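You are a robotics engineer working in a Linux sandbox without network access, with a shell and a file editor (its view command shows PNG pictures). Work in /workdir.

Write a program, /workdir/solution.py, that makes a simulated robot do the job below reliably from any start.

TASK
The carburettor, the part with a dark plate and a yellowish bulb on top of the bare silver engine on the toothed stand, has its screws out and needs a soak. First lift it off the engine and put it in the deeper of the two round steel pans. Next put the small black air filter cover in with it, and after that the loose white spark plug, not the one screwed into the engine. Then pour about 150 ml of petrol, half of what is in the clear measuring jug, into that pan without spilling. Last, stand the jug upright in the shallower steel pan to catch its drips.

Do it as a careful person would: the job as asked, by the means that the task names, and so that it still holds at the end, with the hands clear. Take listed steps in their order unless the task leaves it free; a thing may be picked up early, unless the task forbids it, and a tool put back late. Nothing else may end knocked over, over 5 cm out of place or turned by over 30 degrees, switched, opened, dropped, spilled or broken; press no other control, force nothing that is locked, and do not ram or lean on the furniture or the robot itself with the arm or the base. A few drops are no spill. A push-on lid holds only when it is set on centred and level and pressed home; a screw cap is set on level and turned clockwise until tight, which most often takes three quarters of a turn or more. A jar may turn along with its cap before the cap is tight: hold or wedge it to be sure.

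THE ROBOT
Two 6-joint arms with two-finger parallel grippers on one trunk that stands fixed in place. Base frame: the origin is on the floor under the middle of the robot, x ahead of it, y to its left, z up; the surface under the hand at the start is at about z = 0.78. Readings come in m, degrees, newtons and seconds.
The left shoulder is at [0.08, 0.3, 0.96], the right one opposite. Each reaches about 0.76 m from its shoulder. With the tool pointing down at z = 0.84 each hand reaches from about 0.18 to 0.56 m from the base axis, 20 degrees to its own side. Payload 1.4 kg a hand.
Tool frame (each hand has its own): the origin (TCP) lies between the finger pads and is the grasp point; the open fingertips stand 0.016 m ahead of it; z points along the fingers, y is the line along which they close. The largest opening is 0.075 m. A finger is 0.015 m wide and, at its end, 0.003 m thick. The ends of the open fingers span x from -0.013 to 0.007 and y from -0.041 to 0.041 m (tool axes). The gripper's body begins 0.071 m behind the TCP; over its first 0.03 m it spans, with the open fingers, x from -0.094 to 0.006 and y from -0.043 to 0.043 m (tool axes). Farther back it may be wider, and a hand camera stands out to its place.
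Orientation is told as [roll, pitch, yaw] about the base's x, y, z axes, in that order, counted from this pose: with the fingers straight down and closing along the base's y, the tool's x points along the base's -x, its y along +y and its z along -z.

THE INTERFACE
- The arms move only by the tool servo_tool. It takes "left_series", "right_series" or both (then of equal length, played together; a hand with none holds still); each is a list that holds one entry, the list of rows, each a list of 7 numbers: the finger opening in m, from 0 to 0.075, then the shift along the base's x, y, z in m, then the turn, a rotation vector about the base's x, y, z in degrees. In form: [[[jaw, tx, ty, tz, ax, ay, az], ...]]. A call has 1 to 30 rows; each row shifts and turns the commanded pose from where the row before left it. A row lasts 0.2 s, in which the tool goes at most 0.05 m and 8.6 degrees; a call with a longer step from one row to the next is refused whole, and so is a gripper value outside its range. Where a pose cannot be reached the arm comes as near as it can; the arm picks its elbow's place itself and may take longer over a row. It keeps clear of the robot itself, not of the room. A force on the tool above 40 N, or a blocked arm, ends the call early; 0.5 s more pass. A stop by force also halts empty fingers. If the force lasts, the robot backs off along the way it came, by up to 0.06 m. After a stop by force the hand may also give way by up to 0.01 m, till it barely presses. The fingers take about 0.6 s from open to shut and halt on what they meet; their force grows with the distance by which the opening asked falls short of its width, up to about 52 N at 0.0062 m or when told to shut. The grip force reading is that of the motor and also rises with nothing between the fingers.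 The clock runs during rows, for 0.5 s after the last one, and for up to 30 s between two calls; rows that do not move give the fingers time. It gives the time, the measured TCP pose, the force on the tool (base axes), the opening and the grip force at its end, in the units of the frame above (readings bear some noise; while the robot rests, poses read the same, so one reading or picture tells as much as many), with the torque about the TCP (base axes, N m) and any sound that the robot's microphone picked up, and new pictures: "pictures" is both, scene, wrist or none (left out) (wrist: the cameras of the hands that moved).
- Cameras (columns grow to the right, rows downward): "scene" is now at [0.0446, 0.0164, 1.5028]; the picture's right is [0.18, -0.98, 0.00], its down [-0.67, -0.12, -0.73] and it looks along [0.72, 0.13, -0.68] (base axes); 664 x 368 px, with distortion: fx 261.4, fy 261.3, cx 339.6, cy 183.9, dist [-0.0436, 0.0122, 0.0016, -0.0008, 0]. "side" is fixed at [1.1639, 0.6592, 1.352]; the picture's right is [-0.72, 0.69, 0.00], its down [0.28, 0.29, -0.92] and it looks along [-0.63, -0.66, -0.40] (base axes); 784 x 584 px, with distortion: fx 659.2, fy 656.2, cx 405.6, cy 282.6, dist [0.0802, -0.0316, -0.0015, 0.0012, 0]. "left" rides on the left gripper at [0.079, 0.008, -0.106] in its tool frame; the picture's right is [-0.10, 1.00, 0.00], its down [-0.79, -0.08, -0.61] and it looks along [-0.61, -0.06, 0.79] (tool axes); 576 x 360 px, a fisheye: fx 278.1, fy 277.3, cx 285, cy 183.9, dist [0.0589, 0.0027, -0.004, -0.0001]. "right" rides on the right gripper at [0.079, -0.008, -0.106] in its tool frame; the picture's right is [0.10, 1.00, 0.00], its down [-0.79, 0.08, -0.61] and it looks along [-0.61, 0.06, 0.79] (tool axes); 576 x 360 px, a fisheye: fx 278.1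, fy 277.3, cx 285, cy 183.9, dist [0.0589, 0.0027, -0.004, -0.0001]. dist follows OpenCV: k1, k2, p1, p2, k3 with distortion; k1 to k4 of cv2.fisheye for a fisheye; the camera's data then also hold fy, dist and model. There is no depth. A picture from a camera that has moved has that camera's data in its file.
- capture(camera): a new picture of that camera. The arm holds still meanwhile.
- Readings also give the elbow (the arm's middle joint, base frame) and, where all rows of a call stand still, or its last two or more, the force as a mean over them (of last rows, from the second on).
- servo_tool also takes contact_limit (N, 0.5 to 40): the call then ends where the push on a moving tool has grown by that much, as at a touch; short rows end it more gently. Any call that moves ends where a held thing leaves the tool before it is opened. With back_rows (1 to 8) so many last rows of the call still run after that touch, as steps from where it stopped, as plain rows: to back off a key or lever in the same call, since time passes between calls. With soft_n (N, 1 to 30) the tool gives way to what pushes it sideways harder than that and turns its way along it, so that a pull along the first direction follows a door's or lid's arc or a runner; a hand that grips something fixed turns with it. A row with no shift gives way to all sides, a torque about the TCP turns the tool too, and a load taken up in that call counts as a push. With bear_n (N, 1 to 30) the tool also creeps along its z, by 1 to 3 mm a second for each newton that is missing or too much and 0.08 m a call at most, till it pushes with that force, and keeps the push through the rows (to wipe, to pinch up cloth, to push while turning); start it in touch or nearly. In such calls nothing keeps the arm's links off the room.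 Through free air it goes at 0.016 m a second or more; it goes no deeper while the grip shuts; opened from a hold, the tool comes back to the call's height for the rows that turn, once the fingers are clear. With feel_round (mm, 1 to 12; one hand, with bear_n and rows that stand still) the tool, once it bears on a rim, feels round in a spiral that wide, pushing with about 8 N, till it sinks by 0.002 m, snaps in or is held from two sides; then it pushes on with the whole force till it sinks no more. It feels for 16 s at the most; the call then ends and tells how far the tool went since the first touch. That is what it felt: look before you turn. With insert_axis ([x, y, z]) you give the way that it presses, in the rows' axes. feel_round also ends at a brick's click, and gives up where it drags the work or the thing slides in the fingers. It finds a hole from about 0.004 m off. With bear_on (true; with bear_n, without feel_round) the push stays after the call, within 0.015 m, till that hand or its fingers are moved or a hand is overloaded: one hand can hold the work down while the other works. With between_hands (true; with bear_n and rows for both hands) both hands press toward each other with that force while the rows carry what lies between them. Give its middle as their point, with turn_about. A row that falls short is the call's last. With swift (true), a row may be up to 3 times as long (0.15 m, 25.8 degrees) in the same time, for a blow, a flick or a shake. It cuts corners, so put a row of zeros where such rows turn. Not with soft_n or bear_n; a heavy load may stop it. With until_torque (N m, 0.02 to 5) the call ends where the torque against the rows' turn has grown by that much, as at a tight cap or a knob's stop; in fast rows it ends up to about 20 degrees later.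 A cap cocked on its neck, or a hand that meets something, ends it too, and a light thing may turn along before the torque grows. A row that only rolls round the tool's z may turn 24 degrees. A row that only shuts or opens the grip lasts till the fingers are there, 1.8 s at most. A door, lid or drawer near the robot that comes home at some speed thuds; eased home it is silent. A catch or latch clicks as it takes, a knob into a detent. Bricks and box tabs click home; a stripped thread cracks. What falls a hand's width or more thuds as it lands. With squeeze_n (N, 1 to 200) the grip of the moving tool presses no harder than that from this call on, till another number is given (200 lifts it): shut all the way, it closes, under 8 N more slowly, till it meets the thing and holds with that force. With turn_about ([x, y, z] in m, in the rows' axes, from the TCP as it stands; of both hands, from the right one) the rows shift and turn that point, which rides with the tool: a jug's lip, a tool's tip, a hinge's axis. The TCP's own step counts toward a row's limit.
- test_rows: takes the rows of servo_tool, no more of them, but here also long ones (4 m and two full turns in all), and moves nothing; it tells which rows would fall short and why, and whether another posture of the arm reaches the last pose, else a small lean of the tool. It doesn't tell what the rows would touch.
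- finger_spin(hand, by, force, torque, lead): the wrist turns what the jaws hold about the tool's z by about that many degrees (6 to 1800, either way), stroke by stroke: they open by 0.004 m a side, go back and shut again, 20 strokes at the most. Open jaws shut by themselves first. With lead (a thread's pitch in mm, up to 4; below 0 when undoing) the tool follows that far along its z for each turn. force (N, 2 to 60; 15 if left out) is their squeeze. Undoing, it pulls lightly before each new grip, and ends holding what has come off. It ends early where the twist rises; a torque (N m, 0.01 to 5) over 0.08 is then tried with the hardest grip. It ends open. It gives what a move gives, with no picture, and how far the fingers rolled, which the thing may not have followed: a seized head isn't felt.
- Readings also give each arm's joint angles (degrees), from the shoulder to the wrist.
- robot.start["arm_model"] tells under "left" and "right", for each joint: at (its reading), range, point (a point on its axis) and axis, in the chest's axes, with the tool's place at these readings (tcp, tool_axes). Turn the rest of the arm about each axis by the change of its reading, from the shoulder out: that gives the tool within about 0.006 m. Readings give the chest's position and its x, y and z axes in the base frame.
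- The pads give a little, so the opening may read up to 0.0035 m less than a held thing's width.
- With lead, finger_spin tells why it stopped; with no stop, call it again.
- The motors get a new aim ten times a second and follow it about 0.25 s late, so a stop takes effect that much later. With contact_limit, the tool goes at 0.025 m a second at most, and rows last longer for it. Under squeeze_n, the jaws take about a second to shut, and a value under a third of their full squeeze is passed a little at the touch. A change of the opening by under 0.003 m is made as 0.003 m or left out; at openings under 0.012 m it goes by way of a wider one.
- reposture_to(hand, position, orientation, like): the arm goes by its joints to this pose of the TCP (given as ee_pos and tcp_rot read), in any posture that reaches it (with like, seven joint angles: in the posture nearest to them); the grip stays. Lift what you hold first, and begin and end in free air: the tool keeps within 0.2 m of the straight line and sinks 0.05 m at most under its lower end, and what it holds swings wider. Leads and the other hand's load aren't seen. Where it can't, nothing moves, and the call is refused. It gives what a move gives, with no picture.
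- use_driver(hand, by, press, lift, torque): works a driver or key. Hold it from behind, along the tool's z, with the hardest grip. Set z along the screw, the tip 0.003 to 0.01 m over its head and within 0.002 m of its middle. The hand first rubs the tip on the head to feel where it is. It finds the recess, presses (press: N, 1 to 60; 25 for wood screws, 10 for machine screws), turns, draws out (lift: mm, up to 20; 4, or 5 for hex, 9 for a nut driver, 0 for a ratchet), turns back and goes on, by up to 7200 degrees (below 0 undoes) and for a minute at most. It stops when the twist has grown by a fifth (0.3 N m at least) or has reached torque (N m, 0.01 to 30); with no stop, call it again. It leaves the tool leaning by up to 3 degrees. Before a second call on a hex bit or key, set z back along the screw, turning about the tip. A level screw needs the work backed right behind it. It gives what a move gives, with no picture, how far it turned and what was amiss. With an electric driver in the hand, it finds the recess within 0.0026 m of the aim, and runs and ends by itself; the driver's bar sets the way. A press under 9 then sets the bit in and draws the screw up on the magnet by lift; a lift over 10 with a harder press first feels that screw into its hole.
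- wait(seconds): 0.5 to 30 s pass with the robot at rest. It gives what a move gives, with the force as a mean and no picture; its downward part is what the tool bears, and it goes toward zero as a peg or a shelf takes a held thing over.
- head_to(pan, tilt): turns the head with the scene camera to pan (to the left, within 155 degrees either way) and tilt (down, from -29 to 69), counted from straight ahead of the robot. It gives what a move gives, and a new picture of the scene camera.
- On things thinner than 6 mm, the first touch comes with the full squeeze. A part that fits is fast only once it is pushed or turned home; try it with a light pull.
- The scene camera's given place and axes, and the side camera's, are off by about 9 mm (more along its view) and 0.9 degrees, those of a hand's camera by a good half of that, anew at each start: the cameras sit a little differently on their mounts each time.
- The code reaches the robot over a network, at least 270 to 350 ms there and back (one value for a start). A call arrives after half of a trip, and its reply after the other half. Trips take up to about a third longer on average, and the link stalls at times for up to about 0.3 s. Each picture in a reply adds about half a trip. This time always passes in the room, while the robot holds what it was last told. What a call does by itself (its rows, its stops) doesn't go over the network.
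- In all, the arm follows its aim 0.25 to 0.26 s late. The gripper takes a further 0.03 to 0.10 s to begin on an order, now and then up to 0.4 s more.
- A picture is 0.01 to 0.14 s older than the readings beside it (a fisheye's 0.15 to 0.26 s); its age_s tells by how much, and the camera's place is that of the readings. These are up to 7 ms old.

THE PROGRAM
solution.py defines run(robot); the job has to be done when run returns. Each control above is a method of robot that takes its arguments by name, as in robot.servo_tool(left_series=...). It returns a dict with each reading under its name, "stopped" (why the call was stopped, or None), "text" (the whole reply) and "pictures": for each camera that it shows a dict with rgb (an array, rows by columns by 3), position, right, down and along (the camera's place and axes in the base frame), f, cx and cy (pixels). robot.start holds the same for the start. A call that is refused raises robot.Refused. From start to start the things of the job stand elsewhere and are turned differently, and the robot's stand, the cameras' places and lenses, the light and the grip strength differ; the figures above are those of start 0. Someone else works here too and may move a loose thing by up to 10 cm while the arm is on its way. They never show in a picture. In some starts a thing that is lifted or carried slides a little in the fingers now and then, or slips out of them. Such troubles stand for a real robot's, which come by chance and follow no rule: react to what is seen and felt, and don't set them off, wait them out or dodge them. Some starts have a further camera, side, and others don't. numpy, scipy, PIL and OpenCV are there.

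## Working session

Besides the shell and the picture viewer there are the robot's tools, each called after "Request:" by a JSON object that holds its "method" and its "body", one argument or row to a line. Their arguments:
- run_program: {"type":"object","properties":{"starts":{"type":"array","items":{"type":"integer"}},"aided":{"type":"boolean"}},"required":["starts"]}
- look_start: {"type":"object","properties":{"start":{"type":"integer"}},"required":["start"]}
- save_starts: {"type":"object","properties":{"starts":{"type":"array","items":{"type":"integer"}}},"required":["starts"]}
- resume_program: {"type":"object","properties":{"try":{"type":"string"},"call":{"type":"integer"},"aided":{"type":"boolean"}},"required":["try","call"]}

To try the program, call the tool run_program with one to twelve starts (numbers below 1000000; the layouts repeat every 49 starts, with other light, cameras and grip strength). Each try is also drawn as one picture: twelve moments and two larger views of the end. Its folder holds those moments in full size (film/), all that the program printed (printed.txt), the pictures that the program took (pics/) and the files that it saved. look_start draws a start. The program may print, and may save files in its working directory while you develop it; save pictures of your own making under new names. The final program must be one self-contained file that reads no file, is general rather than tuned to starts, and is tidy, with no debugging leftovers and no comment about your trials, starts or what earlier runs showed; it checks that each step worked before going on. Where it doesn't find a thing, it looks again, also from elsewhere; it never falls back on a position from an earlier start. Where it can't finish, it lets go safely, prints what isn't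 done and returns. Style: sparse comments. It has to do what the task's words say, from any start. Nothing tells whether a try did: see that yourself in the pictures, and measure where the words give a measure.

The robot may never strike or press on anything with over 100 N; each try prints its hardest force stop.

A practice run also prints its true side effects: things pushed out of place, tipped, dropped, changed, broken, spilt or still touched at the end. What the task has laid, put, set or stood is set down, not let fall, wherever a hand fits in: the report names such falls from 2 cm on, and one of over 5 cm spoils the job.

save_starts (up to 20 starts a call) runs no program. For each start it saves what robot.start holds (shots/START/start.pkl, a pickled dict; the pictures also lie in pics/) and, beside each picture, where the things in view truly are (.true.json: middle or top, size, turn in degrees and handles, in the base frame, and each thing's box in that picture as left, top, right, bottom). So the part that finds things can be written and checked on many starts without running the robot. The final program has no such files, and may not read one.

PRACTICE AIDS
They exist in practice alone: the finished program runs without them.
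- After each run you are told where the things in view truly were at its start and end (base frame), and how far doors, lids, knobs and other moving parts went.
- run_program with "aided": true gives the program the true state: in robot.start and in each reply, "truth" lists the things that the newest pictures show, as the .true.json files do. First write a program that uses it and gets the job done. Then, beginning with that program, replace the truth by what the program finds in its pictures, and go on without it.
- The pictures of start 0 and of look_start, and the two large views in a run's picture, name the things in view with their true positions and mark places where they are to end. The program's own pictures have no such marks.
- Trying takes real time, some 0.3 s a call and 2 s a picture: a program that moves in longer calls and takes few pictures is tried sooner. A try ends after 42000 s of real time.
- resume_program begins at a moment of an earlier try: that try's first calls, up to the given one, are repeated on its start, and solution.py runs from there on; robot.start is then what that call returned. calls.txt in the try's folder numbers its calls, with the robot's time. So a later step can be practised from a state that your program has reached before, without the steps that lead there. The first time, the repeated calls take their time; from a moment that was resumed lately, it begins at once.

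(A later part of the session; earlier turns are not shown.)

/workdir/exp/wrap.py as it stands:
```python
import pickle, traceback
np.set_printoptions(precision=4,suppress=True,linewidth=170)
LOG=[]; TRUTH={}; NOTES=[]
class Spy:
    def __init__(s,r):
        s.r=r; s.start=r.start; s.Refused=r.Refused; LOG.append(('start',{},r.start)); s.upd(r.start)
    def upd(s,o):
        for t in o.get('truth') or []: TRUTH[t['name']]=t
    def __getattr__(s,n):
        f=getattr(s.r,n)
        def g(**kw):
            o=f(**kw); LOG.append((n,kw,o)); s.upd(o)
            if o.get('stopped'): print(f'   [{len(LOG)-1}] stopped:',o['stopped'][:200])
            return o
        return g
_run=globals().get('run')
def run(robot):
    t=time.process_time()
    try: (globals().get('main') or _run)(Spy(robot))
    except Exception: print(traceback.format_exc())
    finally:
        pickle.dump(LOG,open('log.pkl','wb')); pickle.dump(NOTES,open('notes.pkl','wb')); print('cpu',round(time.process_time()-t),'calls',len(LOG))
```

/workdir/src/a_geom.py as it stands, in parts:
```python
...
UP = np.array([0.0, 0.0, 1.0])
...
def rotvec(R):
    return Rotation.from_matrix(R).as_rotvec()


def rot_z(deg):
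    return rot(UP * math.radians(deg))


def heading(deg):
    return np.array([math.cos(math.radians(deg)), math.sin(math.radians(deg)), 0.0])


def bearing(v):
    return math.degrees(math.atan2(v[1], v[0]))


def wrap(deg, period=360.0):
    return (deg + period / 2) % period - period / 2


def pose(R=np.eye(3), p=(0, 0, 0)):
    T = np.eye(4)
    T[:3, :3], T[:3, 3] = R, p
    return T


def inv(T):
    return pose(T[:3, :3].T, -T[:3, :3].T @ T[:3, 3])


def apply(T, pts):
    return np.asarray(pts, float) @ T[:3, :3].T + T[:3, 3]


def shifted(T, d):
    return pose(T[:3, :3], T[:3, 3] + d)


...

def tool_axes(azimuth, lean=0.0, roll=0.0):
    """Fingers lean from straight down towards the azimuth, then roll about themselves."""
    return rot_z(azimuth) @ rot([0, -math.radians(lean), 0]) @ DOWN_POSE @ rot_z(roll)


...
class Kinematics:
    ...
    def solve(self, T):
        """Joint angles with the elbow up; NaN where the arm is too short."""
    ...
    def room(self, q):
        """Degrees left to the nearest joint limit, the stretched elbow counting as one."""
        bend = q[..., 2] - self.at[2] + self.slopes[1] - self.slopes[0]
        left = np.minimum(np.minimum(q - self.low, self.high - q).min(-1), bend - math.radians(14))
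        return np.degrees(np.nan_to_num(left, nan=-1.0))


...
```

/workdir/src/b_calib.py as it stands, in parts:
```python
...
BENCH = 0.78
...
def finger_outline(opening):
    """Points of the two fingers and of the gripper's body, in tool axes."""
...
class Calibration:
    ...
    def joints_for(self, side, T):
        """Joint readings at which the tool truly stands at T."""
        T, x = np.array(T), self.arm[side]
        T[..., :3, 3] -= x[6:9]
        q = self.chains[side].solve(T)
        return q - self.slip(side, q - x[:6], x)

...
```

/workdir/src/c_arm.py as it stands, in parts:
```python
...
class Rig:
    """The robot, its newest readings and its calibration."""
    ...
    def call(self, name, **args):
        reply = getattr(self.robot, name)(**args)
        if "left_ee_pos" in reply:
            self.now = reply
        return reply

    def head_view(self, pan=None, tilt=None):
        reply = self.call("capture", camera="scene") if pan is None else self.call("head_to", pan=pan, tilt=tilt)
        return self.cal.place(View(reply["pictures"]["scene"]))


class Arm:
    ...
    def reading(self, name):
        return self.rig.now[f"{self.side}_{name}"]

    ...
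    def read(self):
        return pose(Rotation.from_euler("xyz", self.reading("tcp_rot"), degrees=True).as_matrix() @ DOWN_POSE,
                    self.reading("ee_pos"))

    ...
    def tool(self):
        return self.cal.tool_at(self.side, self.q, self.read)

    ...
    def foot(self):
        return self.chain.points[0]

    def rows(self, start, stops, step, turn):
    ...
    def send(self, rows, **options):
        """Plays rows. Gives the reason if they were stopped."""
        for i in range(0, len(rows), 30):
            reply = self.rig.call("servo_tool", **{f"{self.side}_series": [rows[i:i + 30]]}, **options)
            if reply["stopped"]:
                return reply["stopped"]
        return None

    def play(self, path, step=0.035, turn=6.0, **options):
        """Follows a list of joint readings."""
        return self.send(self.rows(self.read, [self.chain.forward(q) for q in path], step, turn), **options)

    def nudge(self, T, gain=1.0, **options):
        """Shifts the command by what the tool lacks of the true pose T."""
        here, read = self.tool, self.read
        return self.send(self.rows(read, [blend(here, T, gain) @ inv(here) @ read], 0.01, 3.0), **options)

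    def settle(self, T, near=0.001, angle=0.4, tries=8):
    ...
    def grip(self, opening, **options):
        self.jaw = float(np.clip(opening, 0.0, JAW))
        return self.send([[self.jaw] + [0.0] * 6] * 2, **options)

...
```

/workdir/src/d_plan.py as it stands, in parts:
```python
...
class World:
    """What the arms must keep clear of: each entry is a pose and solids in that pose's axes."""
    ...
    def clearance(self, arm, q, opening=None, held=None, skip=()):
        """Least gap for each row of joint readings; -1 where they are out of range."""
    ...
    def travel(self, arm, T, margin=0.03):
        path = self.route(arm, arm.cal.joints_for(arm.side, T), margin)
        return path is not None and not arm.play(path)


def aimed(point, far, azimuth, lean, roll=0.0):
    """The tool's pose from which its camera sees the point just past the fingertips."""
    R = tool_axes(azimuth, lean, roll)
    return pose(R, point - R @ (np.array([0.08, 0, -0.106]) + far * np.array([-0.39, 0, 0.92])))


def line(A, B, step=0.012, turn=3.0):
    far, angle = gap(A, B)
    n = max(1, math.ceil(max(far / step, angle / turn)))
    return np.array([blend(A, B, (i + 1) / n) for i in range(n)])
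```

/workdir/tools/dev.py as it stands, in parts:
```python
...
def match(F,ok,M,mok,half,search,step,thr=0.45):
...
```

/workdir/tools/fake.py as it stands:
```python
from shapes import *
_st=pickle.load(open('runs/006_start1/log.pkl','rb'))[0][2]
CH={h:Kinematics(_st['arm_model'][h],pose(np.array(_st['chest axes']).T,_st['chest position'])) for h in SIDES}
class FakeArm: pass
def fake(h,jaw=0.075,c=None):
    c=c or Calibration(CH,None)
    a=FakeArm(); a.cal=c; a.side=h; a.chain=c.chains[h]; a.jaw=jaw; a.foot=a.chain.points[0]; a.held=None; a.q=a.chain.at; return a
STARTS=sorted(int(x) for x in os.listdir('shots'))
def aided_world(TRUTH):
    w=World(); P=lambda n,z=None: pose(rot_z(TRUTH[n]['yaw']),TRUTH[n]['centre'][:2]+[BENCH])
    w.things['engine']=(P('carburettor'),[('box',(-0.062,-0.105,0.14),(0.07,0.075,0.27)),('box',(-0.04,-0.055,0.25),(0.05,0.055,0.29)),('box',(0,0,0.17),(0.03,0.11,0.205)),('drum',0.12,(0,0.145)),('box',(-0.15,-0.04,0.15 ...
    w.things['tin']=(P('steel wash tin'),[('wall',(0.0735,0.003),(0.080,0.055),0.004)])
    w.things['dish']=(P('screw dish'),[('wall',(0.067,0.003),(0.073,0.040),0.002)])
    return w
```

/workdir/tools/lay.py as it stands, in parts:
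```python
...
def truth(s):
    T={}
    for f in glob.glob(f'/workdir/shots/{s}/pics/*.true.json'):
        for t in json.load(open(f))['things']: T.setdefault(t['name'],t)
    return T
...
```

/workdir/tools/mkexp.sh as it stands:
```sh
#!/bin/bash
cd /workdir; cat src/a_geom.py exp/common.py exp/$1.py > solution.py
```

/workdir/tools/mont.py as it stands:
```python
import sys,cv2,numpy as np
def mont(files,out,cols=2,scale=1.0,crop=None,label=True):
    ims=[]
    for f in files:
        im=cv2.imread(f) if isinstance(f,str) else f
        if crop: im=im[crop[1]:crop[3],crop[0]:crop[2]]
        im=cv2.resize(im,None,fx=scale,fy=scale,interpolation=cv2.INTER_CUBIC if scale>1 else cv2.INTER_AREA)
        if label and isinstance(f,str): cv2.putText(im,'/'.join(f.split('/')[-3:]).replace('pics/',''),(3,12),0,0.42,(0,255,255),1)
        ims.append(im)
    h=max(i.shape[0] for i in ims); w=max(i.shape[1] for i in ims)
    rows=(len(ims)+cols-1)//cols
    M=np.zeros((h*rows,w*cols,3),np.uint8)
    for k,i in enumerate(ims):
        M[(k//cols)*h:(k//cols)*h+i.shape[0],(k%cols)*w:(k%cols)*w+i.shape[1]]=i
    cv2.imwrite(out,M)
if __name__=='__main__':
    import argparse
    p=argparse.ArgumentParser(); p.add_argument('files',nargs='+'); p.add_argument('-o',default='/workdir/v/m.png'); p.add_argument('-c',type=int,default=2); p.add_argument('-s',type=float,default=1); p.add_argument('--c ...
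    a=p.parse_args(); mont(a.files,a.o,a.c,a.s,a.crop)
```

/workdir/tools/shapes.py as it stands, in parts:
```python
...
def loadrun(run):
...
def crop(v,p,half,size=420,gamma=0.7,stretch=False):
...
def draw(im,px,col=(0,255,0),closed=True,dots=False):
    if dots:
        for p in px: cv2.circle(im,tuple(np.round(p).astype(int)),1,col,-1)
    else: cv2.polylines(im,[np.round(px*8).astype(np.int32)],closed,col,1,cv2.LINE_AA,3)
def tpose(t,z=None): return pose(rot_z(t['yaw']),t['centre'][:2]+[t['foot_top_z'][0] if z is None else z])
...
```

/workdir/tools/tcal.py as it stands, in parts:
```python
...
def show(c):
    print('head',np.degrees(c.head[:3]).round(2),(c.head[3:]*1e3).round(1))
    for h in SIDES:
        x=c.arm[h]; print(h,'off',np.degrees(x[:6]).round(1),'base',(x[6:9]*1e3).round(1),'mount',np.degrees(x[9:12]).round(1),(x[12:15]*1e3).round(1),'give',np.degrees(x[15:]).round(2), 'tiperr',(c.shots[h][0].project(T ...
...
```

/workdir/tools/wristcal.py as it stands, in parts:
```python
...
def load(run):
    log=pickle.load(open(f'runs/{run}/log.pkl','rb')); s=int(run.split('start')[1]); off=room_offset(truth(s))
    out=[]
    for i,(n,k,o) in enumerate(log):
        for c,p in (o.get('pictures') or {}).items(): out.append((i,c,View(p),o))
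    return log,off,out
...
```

```bash
cd /workdir
cat > tools/f2.py <<'E'
from fake import *
a=fake('right',0.035); l=fake('left')
for s in STARTS:
    T=truth(s); w=aided_world(T); j=T['measuring jug']; p=np.r_[j['centre'][:2],BENCH]-heading(j['yaw'])*0.017
    o=f"{s:2d} r={np.linalg.norm((p-a.foot)[:2]):.2f} yaw {j['yaw']:+4.0f} "
    for L in (60,70):
        G=pose(tool_axes(90,L),[0.095,0,0.10]); ok=[]
        for y in range(-270,90,10):
            A=pose(rot_z(y),p)@G; q=a.cal.joints_for('right',np.array([A,A@pose(p=[0,0,-0.06]),shifted(A,UP*0.08)]))
            if a.chain.room(q).min()>10 and w.clearance(a,q).min()>0.01: ok.append(y)
        o+=f"L{L}: {(ok[0],ok[-1],len(ok)) if ok else None} "
    d=np.array(T['screw dish']['centre']); o+=f"dish r={np.linalg.norm((d-a.foot)[:2]):.2f} "
    for L in (60,70):
        G=pose(tool_axes(90,L),[0.095,0,0.10]); bd=-99
        for az in range(-180,180,5):
            q=a.cal.joints_for('right',np.array([pose(rot_z(az),np.r_[d[:2],BENCH+z])@G for z in(0.012,0.06)]))
            r=a.chain.room(q).min()
            if r>bd and r>0 and w.clearance(a,q).min()>0.008: bd=r
        o+=f"{bd:.0f} "
    t=np.array(T['steel wash tin']['centre']); o+=f"| tin r={np.linalg.norm((t-l.foot)[:2]):.2f} b={bearing(t-l.foot):.0f} "
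    for L in (30,40,50):
        ok=[]
        for az in range(-130,40,10):
            q=l.cal.joints_for('left',np.array([pose(tool_axes(az,L),np.r_[t[:2],BENCH+z]) for z in(0.038,0.12)]))
            if l.chain.room(q).min()>8 and w.clearance(l,q,skip=['tin','bench']).min()>0.01: ok.append(az)
        o+=f"{(ok[0],ok[-1]) if ok else None}"
    print(o)
E
python3 tools/f2.py
```

```text
 0 r=0.49 yaw  -93 L60: (-170, -50, 13) L70: (-170, -50, 13) dish r=0.73 3 29 | tin r=0.57 b=-44 (-60, -30)(-90, 0)(-90, 10)
 1 r=0.46 yaw  -32 L60: (-180, -60, 13) L70: (-180, -50, 14) dish r=0.65 49 61 | tin r=0.55 b=-61 (-100, -20)(-120, 0)(-120, 0)
 2 r=0.36 yaw  -67 L60: (-180, -50, 14) L70: (-170, -50, 9) dish r=0.68 38 52 | tin r=0.51 b=-50 (-120, 20)(-120, 20)(-120, 20)
 3 r=0.47 yaw -179 L60: (-180, -50, 14) L70: (-170, -50, 13) dish r=0.59 69 61 | tin r=0.55 b=-52 (-100, -10)(-110, 10)(-120, 10)
 4 r=0.34 yaw -175 L60: (-160, -30, 12) L70: (-90, -40, 6) dish r=0.58 71 61 | tin r=0.54 b=-50 (-70, 0)(-60, 10)(-60, 20)
 5 r=0.34 yaw  -19 L60: (-170, -50, 12) L70: (-170, -50, 7) dish r=0.61 65 61 | tin r=0.62 b=-48 None(-60, -30)(-90, -10)
 6 r=0.36 yaw   +5 L60: (-170, -40, 14) L70: (-160, -40, 7) dish r=0.73 -99 25 | tin r=0.54 b=-48 (-100, 0)(-110, 10)(-110, 20)
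 7 r=0.42 yaw +113 L60: (-170, -40, 14) L70: (-160, -40, 13) dish r=0.62 60 61 | tin r=0.58 b=-47 (-60, -40)(-60, 0)(-50, 10)
 8 r=0.49 yaw  +26 L60: (-170, -50, 13) L70: (-170, -50, 13) dish r=0.64 54 62 | tin r=0.53 b=-47 (-90, 10)(-90, 20)(-80, 20)
 9 r=0.48 yaw +116 L60: (-170, -50, 13) L70: (-160, -50, 12) dish r=0.66 48 60 | tin r=0.56 b=-51 (-80, -20)(-100, 0)(-110, 10)
10 r=0.36 yaw  +36 L60: (-180, -50, 14) L70: (-170, -60, 7) dish r=0.59 68 62 | tin r=0.53 b=-59 (-120, 0)(-120, 10)(-130, 10)
11 r=0.42 yaw   +1 L60: (-170, -40, 14) L70: (-170, -40, 13) dish r=0.69 28 45 | tin r=0.56 b=-51 (-90, -10)(-110, 0)(-110, 10)
12 r=0.40 yaw +173 L60: (-150, -20, 14) L70: (-150, -20, 11) dish r=0.62 61 61 | tin r=0.53 b=-45 (-80, 10)(-80, 20)(-80, 20)
13 r=0.34 yaw  +12 L60: (-140, -10, 13) L70: (-130, -20, 7) dish r=0.57 71 62 | tin r=0.49 b=-41 (-80, 30)(-80, 30)(-70, 30)
14 r=0.37 yaw +115 L60: (-160, -30, 14) L70: (-150, -40, 8) dish r=0.64 53 62 | tin r=0.52 b=-44 (-100, 20)(-90, 30)(-90, 30)
15 r=0.35 yaw  +32 L60: (-180, -50, 13) L70: (-170, -60, 7) dish r=0.56 71 59 | tin r=0.53 b=-54 (-80, 0)(-80, 10)(-80, 10)
16 r=0.32 yaw   -6 L60: (-160, -30, 10) L70: (-90, -40, 6) dish r=0.60 67 61 | tin r=0.52 b=-48 (-70, 20)(-70, 20)(-70, 20)
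17 r=0.33 yaw  +90 L60: (-160, -40, 11) L70: (-160, -50, 6) dish r=0.67 42 56 | tin r=0.56 b=-41 (-60, -10)(-60, 10)(-60, 20)
18 r=0.32 yaw  +44 L60: (-160, -40, 10) L70: (-160, -50, 6) dish r=0.55 71 60 | tin r=0.55 b=-57 (-100, -20)(-110, 0)(-120, 0)
19 r=0.41 yaw  +73 L60: (-170, -40, 14) L70: (-170, -50, 12) dish r=0.63 59 62 | tin r=0.60 b=-53 None(-90, -20)(-100, 0)
20 r=0.49 yaw -125 L60: (-180, -60, 13) L70: (-170, -50, 13) dish r=0.69 31 47 | tin r=0.54 b=-53 (-100, -10)(-110, 10)(-120, 10)
21 r=0.36 yaw  +26 L60: (-170, -40, 14) L70: (-160, -40, 8) dish r=0.65 51 62 | tin r=0.57 b=-49 (-70, -30)(-100, 0)(-90, 10)
23 r=0.36 yaw -115 L60: (-180, -50, 14) L70: (-170, -50, 9) dish r=0.60 66 62 | tin r=0.49 b=-55 (-130, 20)(-130, 20)(-130, 20)
24 r=0.47 yaw -135 L60: (-180, -50, 14) L70: (-150, -50, 11) dish r=0.63 57 61 | tin r=0.55 b=-61 (-100, -20)(-120, -10)(-120, 0)
25 r=0.48 yaw -144 L60: (-170, -50, 13) L70: (-150, -40, 12) dish r=0.69 32 47 | tin r=0.59 b=-51 None(-90, -10)(-100, 0)
26 r=0.29 yaw   +7 L60: (-170, -50, 7) L70: (-100, -60, 5) dish r=0.66 47 60 | tin r=0.55 b=-50 (-90, -10)(-110, 10)(-110, 10)
27 r=0.50 yaw  +91 L60: (-170, -50, 13) L70: (-170, -50, 13) dish r=0.68 38 52 | tin r=0.54 b=-45 (-90, 0)(-90, 20)(-90, 20)
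28 r=0.47 yaw -120 L60: (-170, -40, 14) L70: (-170, -40, 14) dish r=0.78 -99 -99 | tin r=0.64 b=-37 NoneNone(-70, -10)
29 r=0.45 yaw  +44 L60: (-160, -30, 14) L70: (-150, -30, 13) dish r=0.68 36 50 | tin r=0.53 b=-42 (-100, 20)(-80, 20)(-80, 30)
30 r=0.41 yaw  +89 L60: (-160, -30, 14) L70: (-150, -30, 11) dish r=0.65 51 63 | tin r=0.50 b=-49 (-120, 20)(-100, 30)(-100, 30)
31 r=0.34 yaw  -41 L60: (-170, -50, 11) L70: (-170, -50, 7) dish r=0.66 47 60 | tin r=0.57 b=-55 (-70, -40)(-100, -10)(-110, 0)
32 r=0.42 yaw +174 L60: (-180, -50, 14) L70: (-170, -50, 13) dish r=0.70 28 44 | tin r=0.59 b=-47 None(-80, -10)(-80, 0)
33 r=0.39 yaw  +91 L60: (-180, -50, 14) L70: (-170, -50, 10) dish r=0.57 71 61 | tin r=0.54 b=-44 (-60, 10)(-60, 20)(-60, 20)
34 r=0.45 yaw   +1 L60: (-160, -30, 14) L70: (-160, -30, 14) dish r=0.63 56 62 | tin r=0.44 b=-42 (-90, 30)(-80, 30)(-80, 30)
35 r=0.52 yaw  +73 L60: (-180, -70, 12) L70: (-180, -60, 13) dish r=0.62 59 61 | tin r=0.54 b=-52 (-100, 0)(-90, 10)(-90, 10)
36 r=0.32 yaw -116 L60: (-140, -20, 9) L70: (-70, -30, 5) dish r=0.67 40 54 | tin r=0.48 b=-45 (-120, 30)(-90, 30)(-90, 30)
37 r=0.39 yaw  +39 L60: (-170, -40, 14) L70: (-160, -40, 10) dish r=0.61 63 62 | tin r=0.55 b=-51 (-90, -10)(-110, 10)(-110, 10)
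38 r=0.36 yaw  +52 L60: (-170, -40, 14) L70: (-160, -40, 9) dish r=0.70 25 43 | tin r=0.57 b=-52 (-80, -20)(-100, 0)(-110, 10)
39 r=0.49 yaw   -9 L60: (-180, -50, 14) L70: (-160, -50, 12) dish r=0.65 51 63 | tin r=0.59 b=-53 None(-90, -10)(-100, 0)
```

```bash
cd /workdir && python3 - <<'E'
import re
s=open('src/c_arm.py').read()
s=s.replace('''    def nudge(self''','''    def slide(self, T, step=0.012, **options):
        """Goes straight to the true pose T."""
        path = self.cal.joints_for(self.side, line(self.tool, T))
        if np.isnan(path).any():
            return "out of reach"
        return self.play(path, step, **options)

    def nudge(self''')
open('src/c_arm.py','w').write(s)
d=open('src/d_plan.py').read()
i=d.index('def line(')
a=open('src/a_geom.py').read()
a=a.replace('def tool_axes(',d[i:].strip('\n')+'\n\n\ndef tool_axes(')
open('src/a_geom.py','w').write(a); open('src/d_plan.py','w').write(d[:i].rstrip('\n')+'\n')
E
cat > exp/base.py <<'E'
NAMES={'carb':'carburettor','cover':'air filter cover','plug':'new spark plug','tin':'steel wash tin','dish':'screw dish','jug':'measuring jug'}
def TP(n):
    t=TRUTH[NAMES[n]]; T=pose(rot_z(t['yaw']),t['centre'][:2]+[t['foot_top_z'][0]])
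    return T@pose(p=[-0.017,0,0]) if n=='jug' else T
def tell(*ns):
    for n in ns:
        t=TRUTH[NAMES[n]]; print('   ',n,t['centre'],t['yaw'],t['tilt'],t['foot_top_z'])
def aided_world():
    w=World(); E=TP('carb'); E[2,3]=BENCH
    w.things['engine']=(E,[('box',(-0.062,-0.105,0.14),(0.07,0.075,0.27)),('box',(0,0,0.17),(0.03,0.11,0.205)),('drum',0.11,(0,0.145)),('box',(-0.15,-0.04,0.15),(-0.05,0.08,0.25))])
    w.things['carb']=(TP('carb'),[('box',(-0.04,-0.055,0),(0.05,0.055,0.038))])
    w.things['tin']=(TP('tin'),[('wall',(0.0735,0.003),(0.080,0.054),0.0035)])
    w.things['dish']=(TP('dish'),[('wall',(0.067,0.003),(0.073,0.040),0.002)])
    w.things['jug']=(TP('jug'),[('drum',0.062,(0,0.145)),('box',(-0.072,-0.012,0.02),(0.104,0.012,0.145))])
    w.things['cover']=(TP('cover'),[('box',(-0.032,-0.041,0),(0.032,0.041,0.027))])
    w.things['plug']=(TP('plug'),[('drum',0.025,(0,0.02))])
    return w
SURVEY=[(25,0.42,0.99,0,8,0),(35,0.47,0.97,10,8,70),(20,0.50,1.03,0,28,-10),(30,0.38,1.0,-25,12,-70),(45,0.44,0.94,-15,0,30),(22,0.40,1.02,25,18,40),(28,0.42,0.97,-10,20,-45),(15,0.36,0.98,0,35,0)]
PARK={'left':pose(tool_axes(60,10),[0.2,0.52,1.03]),'right':pose(tool_axes(-60,10),[0.2,-0.52,1.03])}
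def shoot(a,name):
    s=a.shoot(False); NOTES.append((name,len(LOG)-1)); return s
def startup(robot):
    g=Rig(robot); w=aided_world()
    for a in(g.left,g.right):
        a.send(a.rows(a.read,[shifted(a.read,[-0.01,0,max(0.03,1.01-a.read[2,3])])],0.035,6)); w.travel(a,PARK[a.side])
    g.cal.overview=g.head_view(0,52); w=aided_world()
    for a,sg in((g.left,1),(g.right,-1)):
        for az,r,z,daz,lean,roll in SURVEY:
            if sg<0: az-=25
            for dz,dl in((0,0),(0,6),(0.03,12),(0.06,20)):
                T=pose(tool_axes(sg*(az+daz),lean+dl,sg*roll),np.r_[a.foot[:2],z+dz]+heading(sg*az)*r); q=g.cal.joints_for(a.side,T)
                if a.chain.room(q)>2 and w.clearance(a,q)[0]>0.045 and w.travel(a,T):
                    g.cal.shots[a.side].append(shoot(a,'survey')); break
        w.travel(a,PARK[a.side])
    print(g.cal.solve())
    return g,aided_world()
def best(w,a,cands,opening=None,skip=(),minroom=4,mingap=0.002,label=''):
    """cands: list of (cost, poses, payload)"""
    out=None
    for cost,Ts,pay in cands:
        q=a.cal.joints_for(a.side,np.array(Ts)); r=a.chain.room(q).min()
        if r<minroom: continue
        c=w.clearance(a,q,opening,skip=skip).min()
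        if c<mingap: continue
        cost+=max(0,20-r)*0.5+max(0,0.02-c)*400
        if out is None or cost<out[0]: out=(cost,pay,r,c)
    print(label,'best',None if out is None else (round(out[0],1),round(out[2]),round(out[3],4)))
    return None if out is None else out[1]
def back(T,d): return T@pose(p=[0,0,-d])
def err(a,T): d=inv(T)@a.tool; return (d[:3,3]*1e3).round(1),np.degrees(rotvec(d[:3,:3])).round(1)
E
cat > exp/e4.py <<'E'
def pick(w,a,n,G,opening):
    a.grip(opening)
    T=TP(n); print('travel',w.travel(a,back(T@G,0.10),0.02)); shoot(a,n)
    for d in(0.07,0.035):
        T=TP(n); a.slide(back(T@G,d)); a.settle(back(T@G,d),0.0015,0.6,4); shoot(a,n)
    T=TP(n); a.slide(T@G,0.006); a.settle(T@G,0.0012,0.5,4); print(n,'at',err(a,T@G)); shoot(a,n); tell(n)
    a.grip(0,squeeze_n=25); a.rig.call('wait',seconds=0.6); print('width',a.width,a.reading('grip_force'),err(a,T@G)); shoot(a,n); tell(n)
    H=inv(a.tool)@T
    a.slide(shifted(a.tool,UP*0.05),0.008); shoot(a,n); tell(n); print('width',a.width,'expected',(a.tool@H)[:3,3])
    del w.things[n]
    return H
def put(w,a,n,T,opening):
    print('travel',w.travel(a,shifted(T,UP*0.09),0.025)); a.settle(shifted(T,UP*0.09),0.002,0.6,3); shoot(a,n+' held'); a.rig.head_view()
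    a.slide(shifted(T,UP*0.02),0.01); a.settle(shifted(T,UP*0.02),0.0015,0.6,3); shoot(a,n+' held')
    a.slide(T,0.004); a.settle(T,0.0015,0.6,2); print('put',err(a,T),a.reading('contact_force')); shoot(a,n+' held'); tell(n)
    a.grip(opening); a.held=None; shoot(a,n+' in'); tell(n)
    a.slide(back(T,0.04),0.008); a.slide(shifted(back(T,0.08),UP*0.05)); shoot(a,n+' in'); tell(n,'tin')
def corners(lo,hi): return np.array([[x,y,z] for x in(lo[0],hi[0]) for y in(lo[1],hi[1]) for z in(lo[2],hi[2])])
def main(robot):
    g,w=startup(robot); a=g.left
    tin=TP('tin')[:3,3]; b=bearing(tin-a.foot); C=[]
    for L in(40,45,50,55):
        G=pose(tool_axes(90,L),[-0.0085,-0.016,0.037])
        for az in np.arange(-50,51,10)+b:
            P=pose(rot_z(az-90),tin+UP*0.007)@pose(p=[-0.008,0.008,0])
            C.append((abs(L-45)*0.3+abs(az-b)*0.05,[TP('carb')@G,back(TP('carb')@G,0.1),P@G,shifted(P@G,UP*0.09)],(G,P,L,az)))
    G,P,L,az=best(w,a,C,skip=['carb'],mingap=-0.002); print(L,az,b)
    H=pick(w,a,'carb',G,0.075); a.held=apply(H,corners((-0.04,-0.05,0),(0.045,0.05,0.037)))
    put(w,a,'carb',P@G,0.075)
    for daz,lean,roll in((0,30,0),(40,35,0),(-40,35,0),(0,25,70),(0,25,-70)):
        T=aimed(tin+UP*0.02,0.2,az+daz,lean,roll); q=g.cal.joints_for('left',T)
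        if a.chain.room(q)>2 and w.clearance(a,q)[0]>0.02 and w.travel(a,T,0.02): shoot(a,'carb in')
    w.travel(a,PARK['left']); g.head_view()
E
cat > tools/build.py <<'E'
import sys,re,glob
def body(f):
    return ''.join(l for l in open(f) if not re.match(r'from [a-z]_\w+ import \*',l)).strip('\n')
parts=[body(f) for f in sorted(glob.glob('/workdir/src/[a-z]_*.py'))]
if len(sys.argv)>1:
    parts.append(body('/workdir/exp/wrap.py'))
    parts+=[body(f'/workdir/exp/{n}.py') for n in sys.argv[1:] if n!='log']
open('/workdir/solution.py','w').write('\n\n\n'.join(parts)+'\n')
E
python3 tools/build.py base e4 && python3 -c "import ast;ast.parse(open('solution.py').read())"
```

```text
(no output)
```

Request:
{"method": "run_program", "body": {
  "starts": [30],
  "aided": true
}}

```text
start 30: the program ran to its end; ended at 208 s after 91 calls; force stops 0; side effects: wash tin was pushed out of place; carburettor was dropped, not set down; carburettor was let fall 25 cm into its place; picture: runs/007_start30/film.png
truly, at the start (base frame, m): carburettor middle [0.512, 0.174, 1.049], turned -125.0 degrees; steel wash tin middle [0.384, -0.079, 0.809], turned -83.0 degrees; air filter cover middle [0.355, 0.402, 0.793], turned -128.0 degrees; new spark plug middle [0.35, 0.284, 0.789], turned -90.0 degrees; measuring jug middle [0.466, -0.3, 0.852], turned 89.0 degrees; screw dish middle [0.705, -0.267, 0.801], turned 33.0 degrees; starter cup middle [0.491, 0.187, 0.982], turned to 0.0 degrees (shut 0.0, open 360.0); sprocket engine stand middle [0.507, 0.165, 0.85], turned -90.0 degrees; bare engine middle [0.506, 0.18, 0.985], turned -125.0 degrees; choke lever middle [0.483, 0.198, 1.059], turned to 0.0 degrees (shut 0.0, open 40.0); intake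 block middle [0.517, 0.159, 1.021], turned -125.0 degrees; primer bulb middle [0.499, 0.133, 1.046], slid to -0.0 (shut 0.0, open 0.006); stop switch wire middle [0.589, 0.237, 0.992]; throttle lever middle [0.531, 0.138, 1.046], turned to -0.0 degrees (shut 0.0, open 60.0); spark plug middle [0.571, 0.113, 0.97], turned -125.0 degrees
truly, at the end (base frame, m): carburettor middle [0.302, -0.013, 0.802], turned -139.0 degrees; steel wash tin middle [0.323, -0.004, 0.809], turned -80.0 degrees; air filter cover middle [0.355, 0.402, 0.793], turned -128.0 degrees; new spark plug middle [0.35, 0.284, 0.789], turned -90.0 degrees; measuring jug middle [0.466, -0.3, 0.852], turned 89.0 degrees; screw dish middle [0.705, -0.267, 0.801], turned 33.0 degrees; starter cup middle [0.491, 0.187, 0.982], turned to 0.0 degrees (shut 0.0, open 360.0)
truly, parts that move: starter cup turns from 0 (shut) to 360 (open) degrees: 0 at the start, 0 to 0 on the way, 0 at the end; choke lever turns from 0 (shut) to 40 (open) degrees: 0 at the start, 0 to 1.8 on the way, 1.8 at the end; primer bulb slides from 0 (shut) to 6 (open) mm: -0 at the start, -0 to 1.8 on the way, -0 at the end; throttle lever turns from 0 (shut) to 60 (open) degrees: -0 at the start, -0 to -0 on the way, -0 at the end
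{'left': 8, 'right': 8}
 best (np.float64(7.0), 24, np.float64(0.0026))
45 -49.46601973112807 -49.46601973112807
travel True
carb at (array([ 3.1, -0.7,  2.3]), array([0.2, 0.8, 0.2]))
    carb [0.515, 0.171, 1.049] -113.0 0 [1.031, 1.068]
width 0.0592 23.7 (array([ 3.8, -0.1,  2.3]), array([0.1, 0.8, 0.1]))
    carb [0.518, 0.171, 1.05] -121.0 0 [1.031, 1.068]
    carb [0.512, 0.173, 1.087] -121.0 2 [1.067, 1.108]
width 0.0592 expected [0.5059 0.1769 1.0693]
   [65] stopped: stopped in row 7 (left hand): the held thing left the tool; the commanded pose is now the measured one
travel False
put (array([-0.4,  0.5, -0.9]), array([ 0.1, -0.1,  0.1])) [-0.9, -0.5, 2.3]
    carb [0.342, -0.088, 0.802] -148.0 0 [0.784, 0.821]
    carb [0.339, -0.118, 0.821] -147.0 35 [0.785, 0.856]
    carb [0.302, -0.013, 0.802] -139.0 0 [0.784, 0.821]
    tin [0.323, -0.004, 0.809] -80.0 0 [0.78, 0.839]
cpu 13 calls 92
```

```bash
cd /workdir && sed -n 50,92p runs/007_start30/calls.txt | cut -c1-150; ls runs/007_start30/pics/*left.png | tail -18 | head -12 | xargs python3 tools/mont.py -o v/a.png -c 3
```

```text
50 134.2 s capture
51 135.7 s servo_tool
52 136.7 s servo_tool
53 137.0 s capture
54 139.2 s servo_tool
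55 140.2 s servo_tool
56 141.2 s servo_tool
57 142.2 s servo_tool
58 143.3 s servo_tool
59 143.6 s capture
60 145.8 s servo_tool
61 147.1 s wait
62 147.5 s capture
63 150.5 s servo_tool
64 150.8 s capture
65 153.2 s servo_tool
66 159.4 s servo_tool
67 161.0 s servo_tool
68 162.1 s servo_tool
69 162.4 s capture
70 162.8 s capture
71 166.2 s servo_tool
72 167.2 s servo_tool
73 168.2 s servo_tool
74 169.2 s servo_tool
75 169.6 s capture
76 171.7 s servo_tool
77 172.7 s servo_tool
78 173.1 s capture
79 179.2 s servo_tool
80 179.5 s capture
81 182.1 s servo_tool
82 184.5 s servo_tool
83 184.8 s capture
84 188.2 s servo_tool
85 188.5 s capture
86 191.0 s servo_tool
87 191.3 s capture
88 198.9 s servo_tool
89 205.7 s servo_tool
90 207.7 s servo_tool
91 208.0 s capture
```

View /workdir/v/a.png

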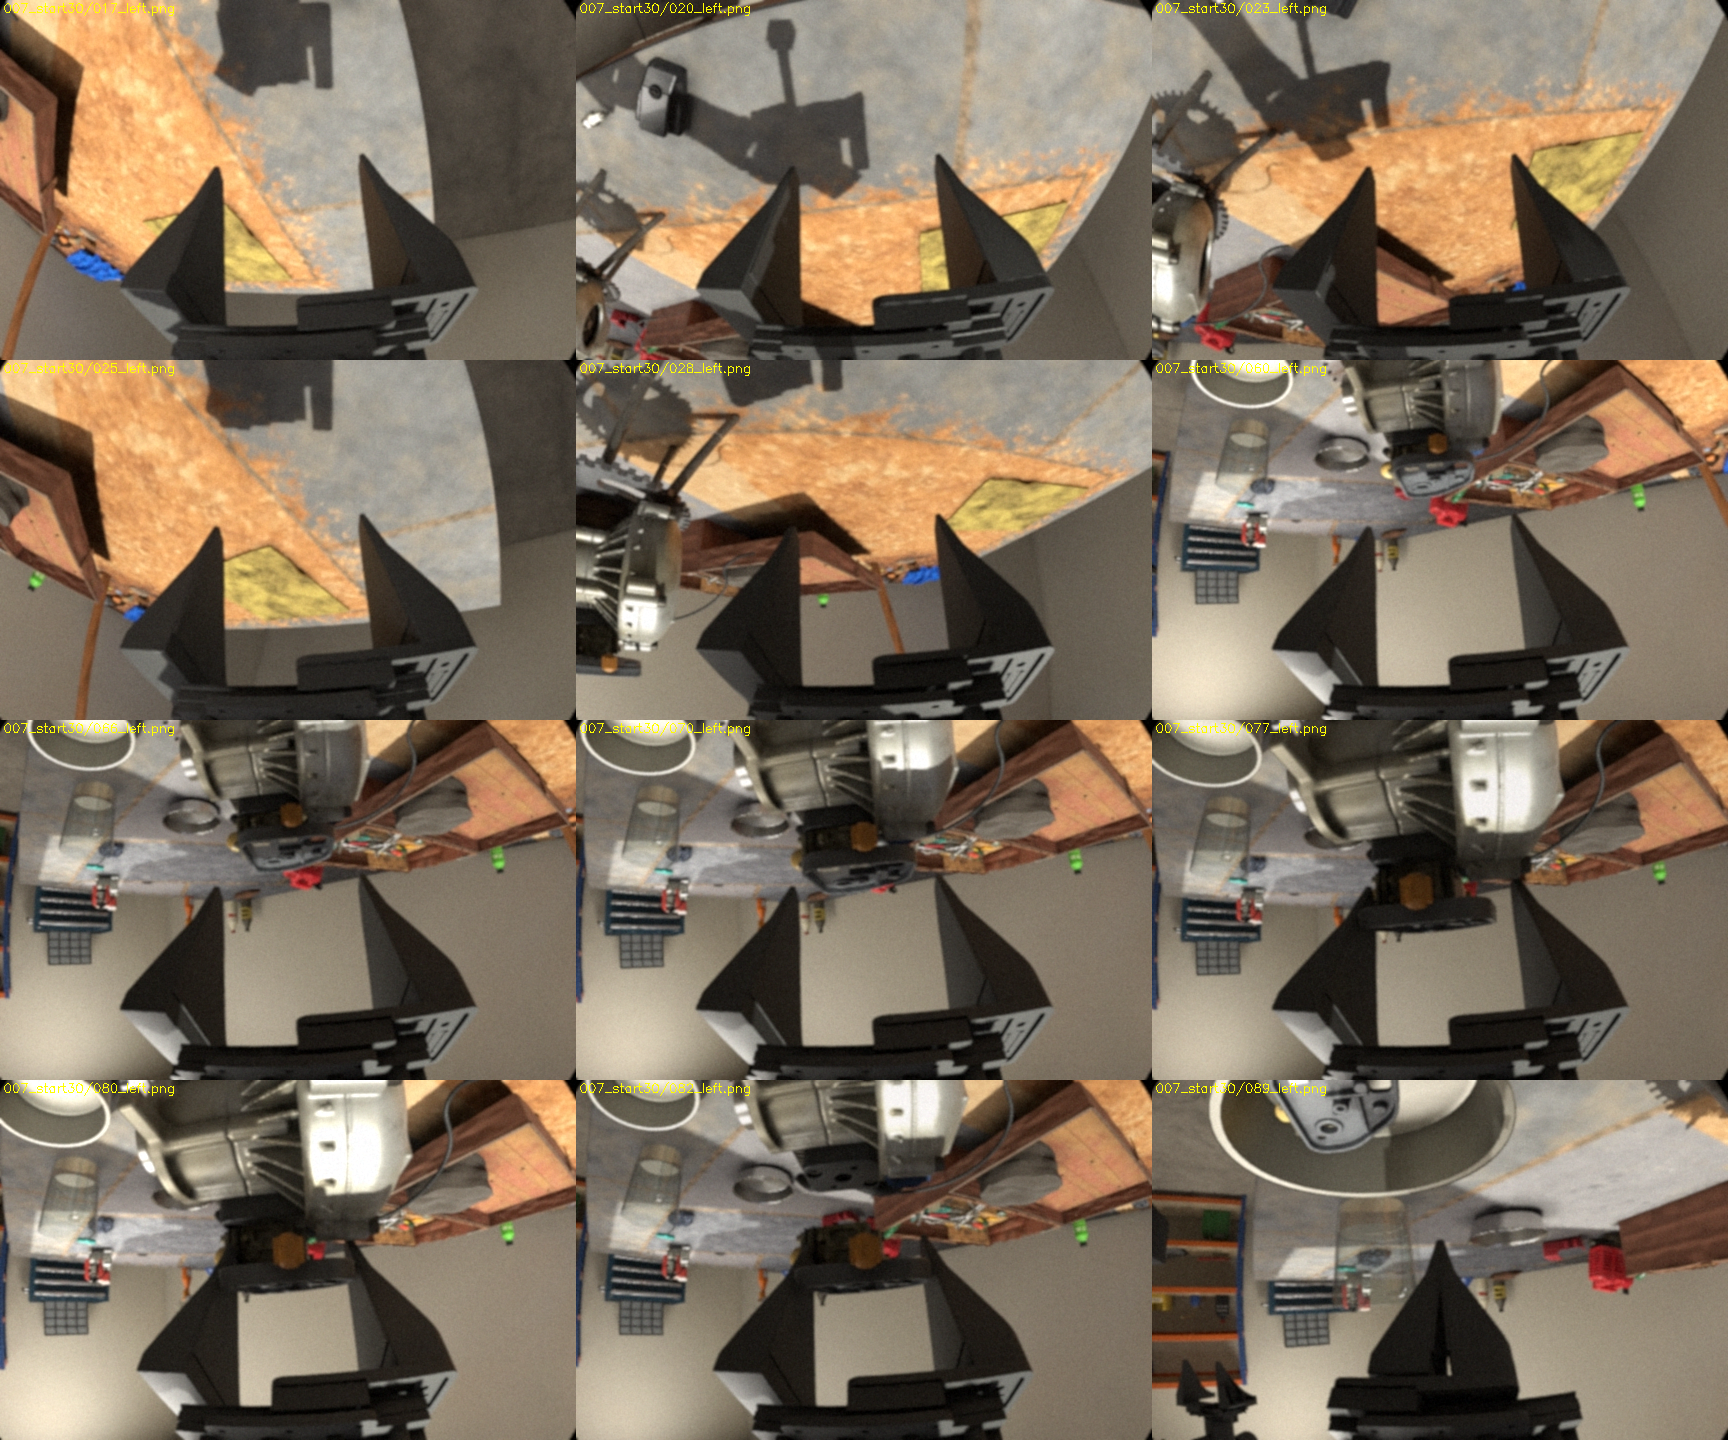

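```bash
cd /workdir && cat > tools/g1.py <<'E'
from shapes import *
c,S=loadrun(sys.argv[1]); show(c)
PL=np.array([(-0.0395,-0.033),(-0.037,-0.039),(-0.031,-0.0415),(0.014,-0.0415),(0.020,-0.039),(0.0225,-0.033),(0.0225,0.030),(0.020,0.037),(0.014,0.040),(0.002,0.040),(-0.008,0.036),(-0.030,0.016),(-0.0395,0.004)])
ims=[]
for v in [v for v in S if v.name=='carb']:
    t=v.truth['carburettor']; T=tpose(t); print(v.good,(v.own[3:]*1e3).round(1),apply(inv(T),v.tool[:3,3]),t['centre'],t['yaw'])
    im,pr=crop(v,np.array(t['centre']),0.07,size=520,gamma=0.55)
    for z in(0.037,0.029): draw(im,pr(apply(T,np.c_[PL,np.full(len(PL),z)])))
    for part in finger_outline(v.opening)[:2]: draw(im,pr(apply(v.tool,part[:5])),(0,0,255),dots=True)
    ims.append(im)
mont(ims,'v/a.png',3)
log=pickle.load(open(f'runs/{sys.argv[1]}/log.pkl','rb'))
for i in range(46,67):
    n,k,o=log[i]
    if n=='servo_tool': print(i,len(k['left_series'][0]),np.sum(k['left_series'][0],0)[1:].round(4),o['left_ee_pos'],o['left_tcp_rot'],o['left_contact_force'],o['left_width'])
print(np.array(log[65][1]['left_series'][0])[:10].round(3))
E
python3 tools/g1.py 007_start30
```

```text
head [-0.22  0.16  0.16] [ 2.1 -3.4 -4.4]
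left off [-0.3 -0.6  0.2 -0.7 -0.6 -2.1] base [-2.9  1.8  2.8] mount [ 0.4 -0.3  0.1] [-0.7 -3.3 -2.7] give [ 0.16 -0.11  0.39] tiperr [ 0.4 -0.  -0.5  0.1]
right off [-0.1 -0.7 -0.1  1.8  0.9  0.3] base [ 4.6 -0.1 -1.1] mount [-0.2 -0.4  0.5] [ 0.3 -1.9  4.8] give [ 0.23 -0.11  0.41] tiperr [ 0.3 -0.  -0.2 -0. ]
11 [0. 0. 0.] [-0.009  -0.0908  0.108 ] [0.512, 0.174, 1.049] -125.0
19 [ 0.1 -0.2  0.1] [-0.0083 -0.0655  0.0855] [0.512, 0.174, 1.049] -125.0
22 [ 0.1 -0.   0. ] [-0.009  -0.041   0.0627] [0.512, 0.174, 1.049] -125.0
11 [0. 0. 0.] [-0.0127 -0.0185  0.0332] [0.515, 0.171, 1.049] -113.0
11 [0. 0. 0.] [-0.009  -0.0231  0.0327] [0.518, 0.171, 1.05] -121.0
28 [ 0.2 -0.2  0.2] [-0.0098 -0.0225  0.0351] [0.512, 0.173, 1.087] -121.0
46 1 [ 0.0003  0.0007 -0.0041  0.1143  0.6543  0.6241] [0.4661, 0.2138, 1.1084] [-1.9, -43.9, -32.3] [-4.6, 0.6, -3.8] 0.075
47 1 [-0.0011  0.001   0.0016 -0.1067  0.0458  0.2092] [0.4659, 0.2149, 1.1084] [-1.9, -43.8, -32.2] [-3.2, -0.3, -2.9] 0.075
48 1 [-0.0009  0.      0.0016 -0.1525 -0.0258  0.1175] [0.4659, 0.2147, 1.1075] [-2.1, -43.8, -31.8] [-1.4, 0.4, -3.5] 0.075
49 1 [-0.0009  0.0002  0.0024 -0.0382 -0.0984 -0.1143] [0.465, 0.2149, 1.1093] [-2.6, -43.9, -31.6] [-3.2, -1.0, -3.7] 0.075
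51 3 [ 0.02   -0.0143 -0.024   0.3367 -0.2413  0.0243] [0.4828, 0.2023, 1.0922] [-1.8, -44.4, -32.0] [0.7, 0.7, 2.9] 0.075
52 1 [ 0.002  -0.0015 -0.0062  0.0971  0.433  -0.1169] [0.4851, 0.2012, 1.0863] [-1.8, -44.4, -32.0] [-0.6, 1.5, 1.6] 0.075
54 6 [ 0.0199 -0.0148 -0.0259  0.1329  0.4595 -0.1279] [0.5029, 0.1863, 1.0679] [-1.8, -44.5, -32.5] [-5.5, 1.4, -0.5] 0.075
55 1 [ 0.0019  0.0001 -0.0068  0.1581  0.489   0.3346] [0.5069, 0.1851, 1.0602] [-2.1, -44.1, -31.8] [-1.6, 1.3, 0.1] 0.075
56 1 [-0.0017  0.0011  0.0002  0.1371  0.0763 -0.1067] [0.5063, 0.1854, 1.0585] [-2.2, -43.9, -31.7] [-0.6, 2.1, 1.3] 0.075
57 1 [-0.0012  0.0009  0.0017  0.1008 -0.1121 -0.1326] [0.5061, 0.1858, 1.0586] [-2.2, -43.8, -31.6] [-0.8, 0.0, -0.3] 0.075
58 1 [-0.001   0.0005  0.0016  0.0557 -0.1841 -0.2242] [0.5041, 0.1862, 1.0566] [-1.9, -43.1, -32.3] [-7.2, 1.0, -5.6] 0.075
60 2 [0. 0. 0. 0. 0. 0.] [0.504, 0.1869, 1.0561] [-1.9, -43.1, -32.2] [-5.9, 0.7, 0.1] 0.0596
63 10 [ 0.0004 -0.0001  0.05   -0.003  -0.0077  0.0006] [0.4993, 0.1894, 1.095] [-2.8, -41.0, -31.4] [-6.4, 0.9, -7.3] 0.0592
65 30 [ -0.1082  -0.2538  -0.1885   0.6258  -3.6056 -14.8308] [0.4915, 0.1229, 1.1135] [1.9, -48.1, -41.5] [-7.5, 2.0, -6.0] 0.0468
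66 27 [-0.0897 -0.17   -0.1866  0.8404  4.3349 -6.9914] [0.4039, -0.0455, 0.9334] [-1.6, -44.7, -46.1] [0.5, 0.6, 2.1] 0.0
[[ 0.    -0.001 -0.011  0.003 -0.114 -1.324 -1.078]
 [ 0.    -0.002 -0.012  0.002 -0.18  -1.179 -1.135]
 [ 0.    -0.002 -0.012  0.002 -0.221 -1.173 -1.133]
 [ 0.    -0.003 -0.011  0.002 -0.263 -1.166 -1.132]
 [ 0.    -0.003 -0.011  0.002 -0.305 -1.157 -1.13 ]
 [ 0.    -0.003 -0.011  0.003 -0.346 -1.147 -1.129]
 [ 0.    -0.004 -0.011  0.003 -0.387 -1.135 -1.128]
 [ 0.    -0.004 -0.011  0.003 -0.428 -1.122 -1.128]
 [ 0.     0.     0.     0.     0.     0.     0.   ]
 [ 0.     0.001 -0.014 -0.002 -0.41  -1.169 -0.911]]
```

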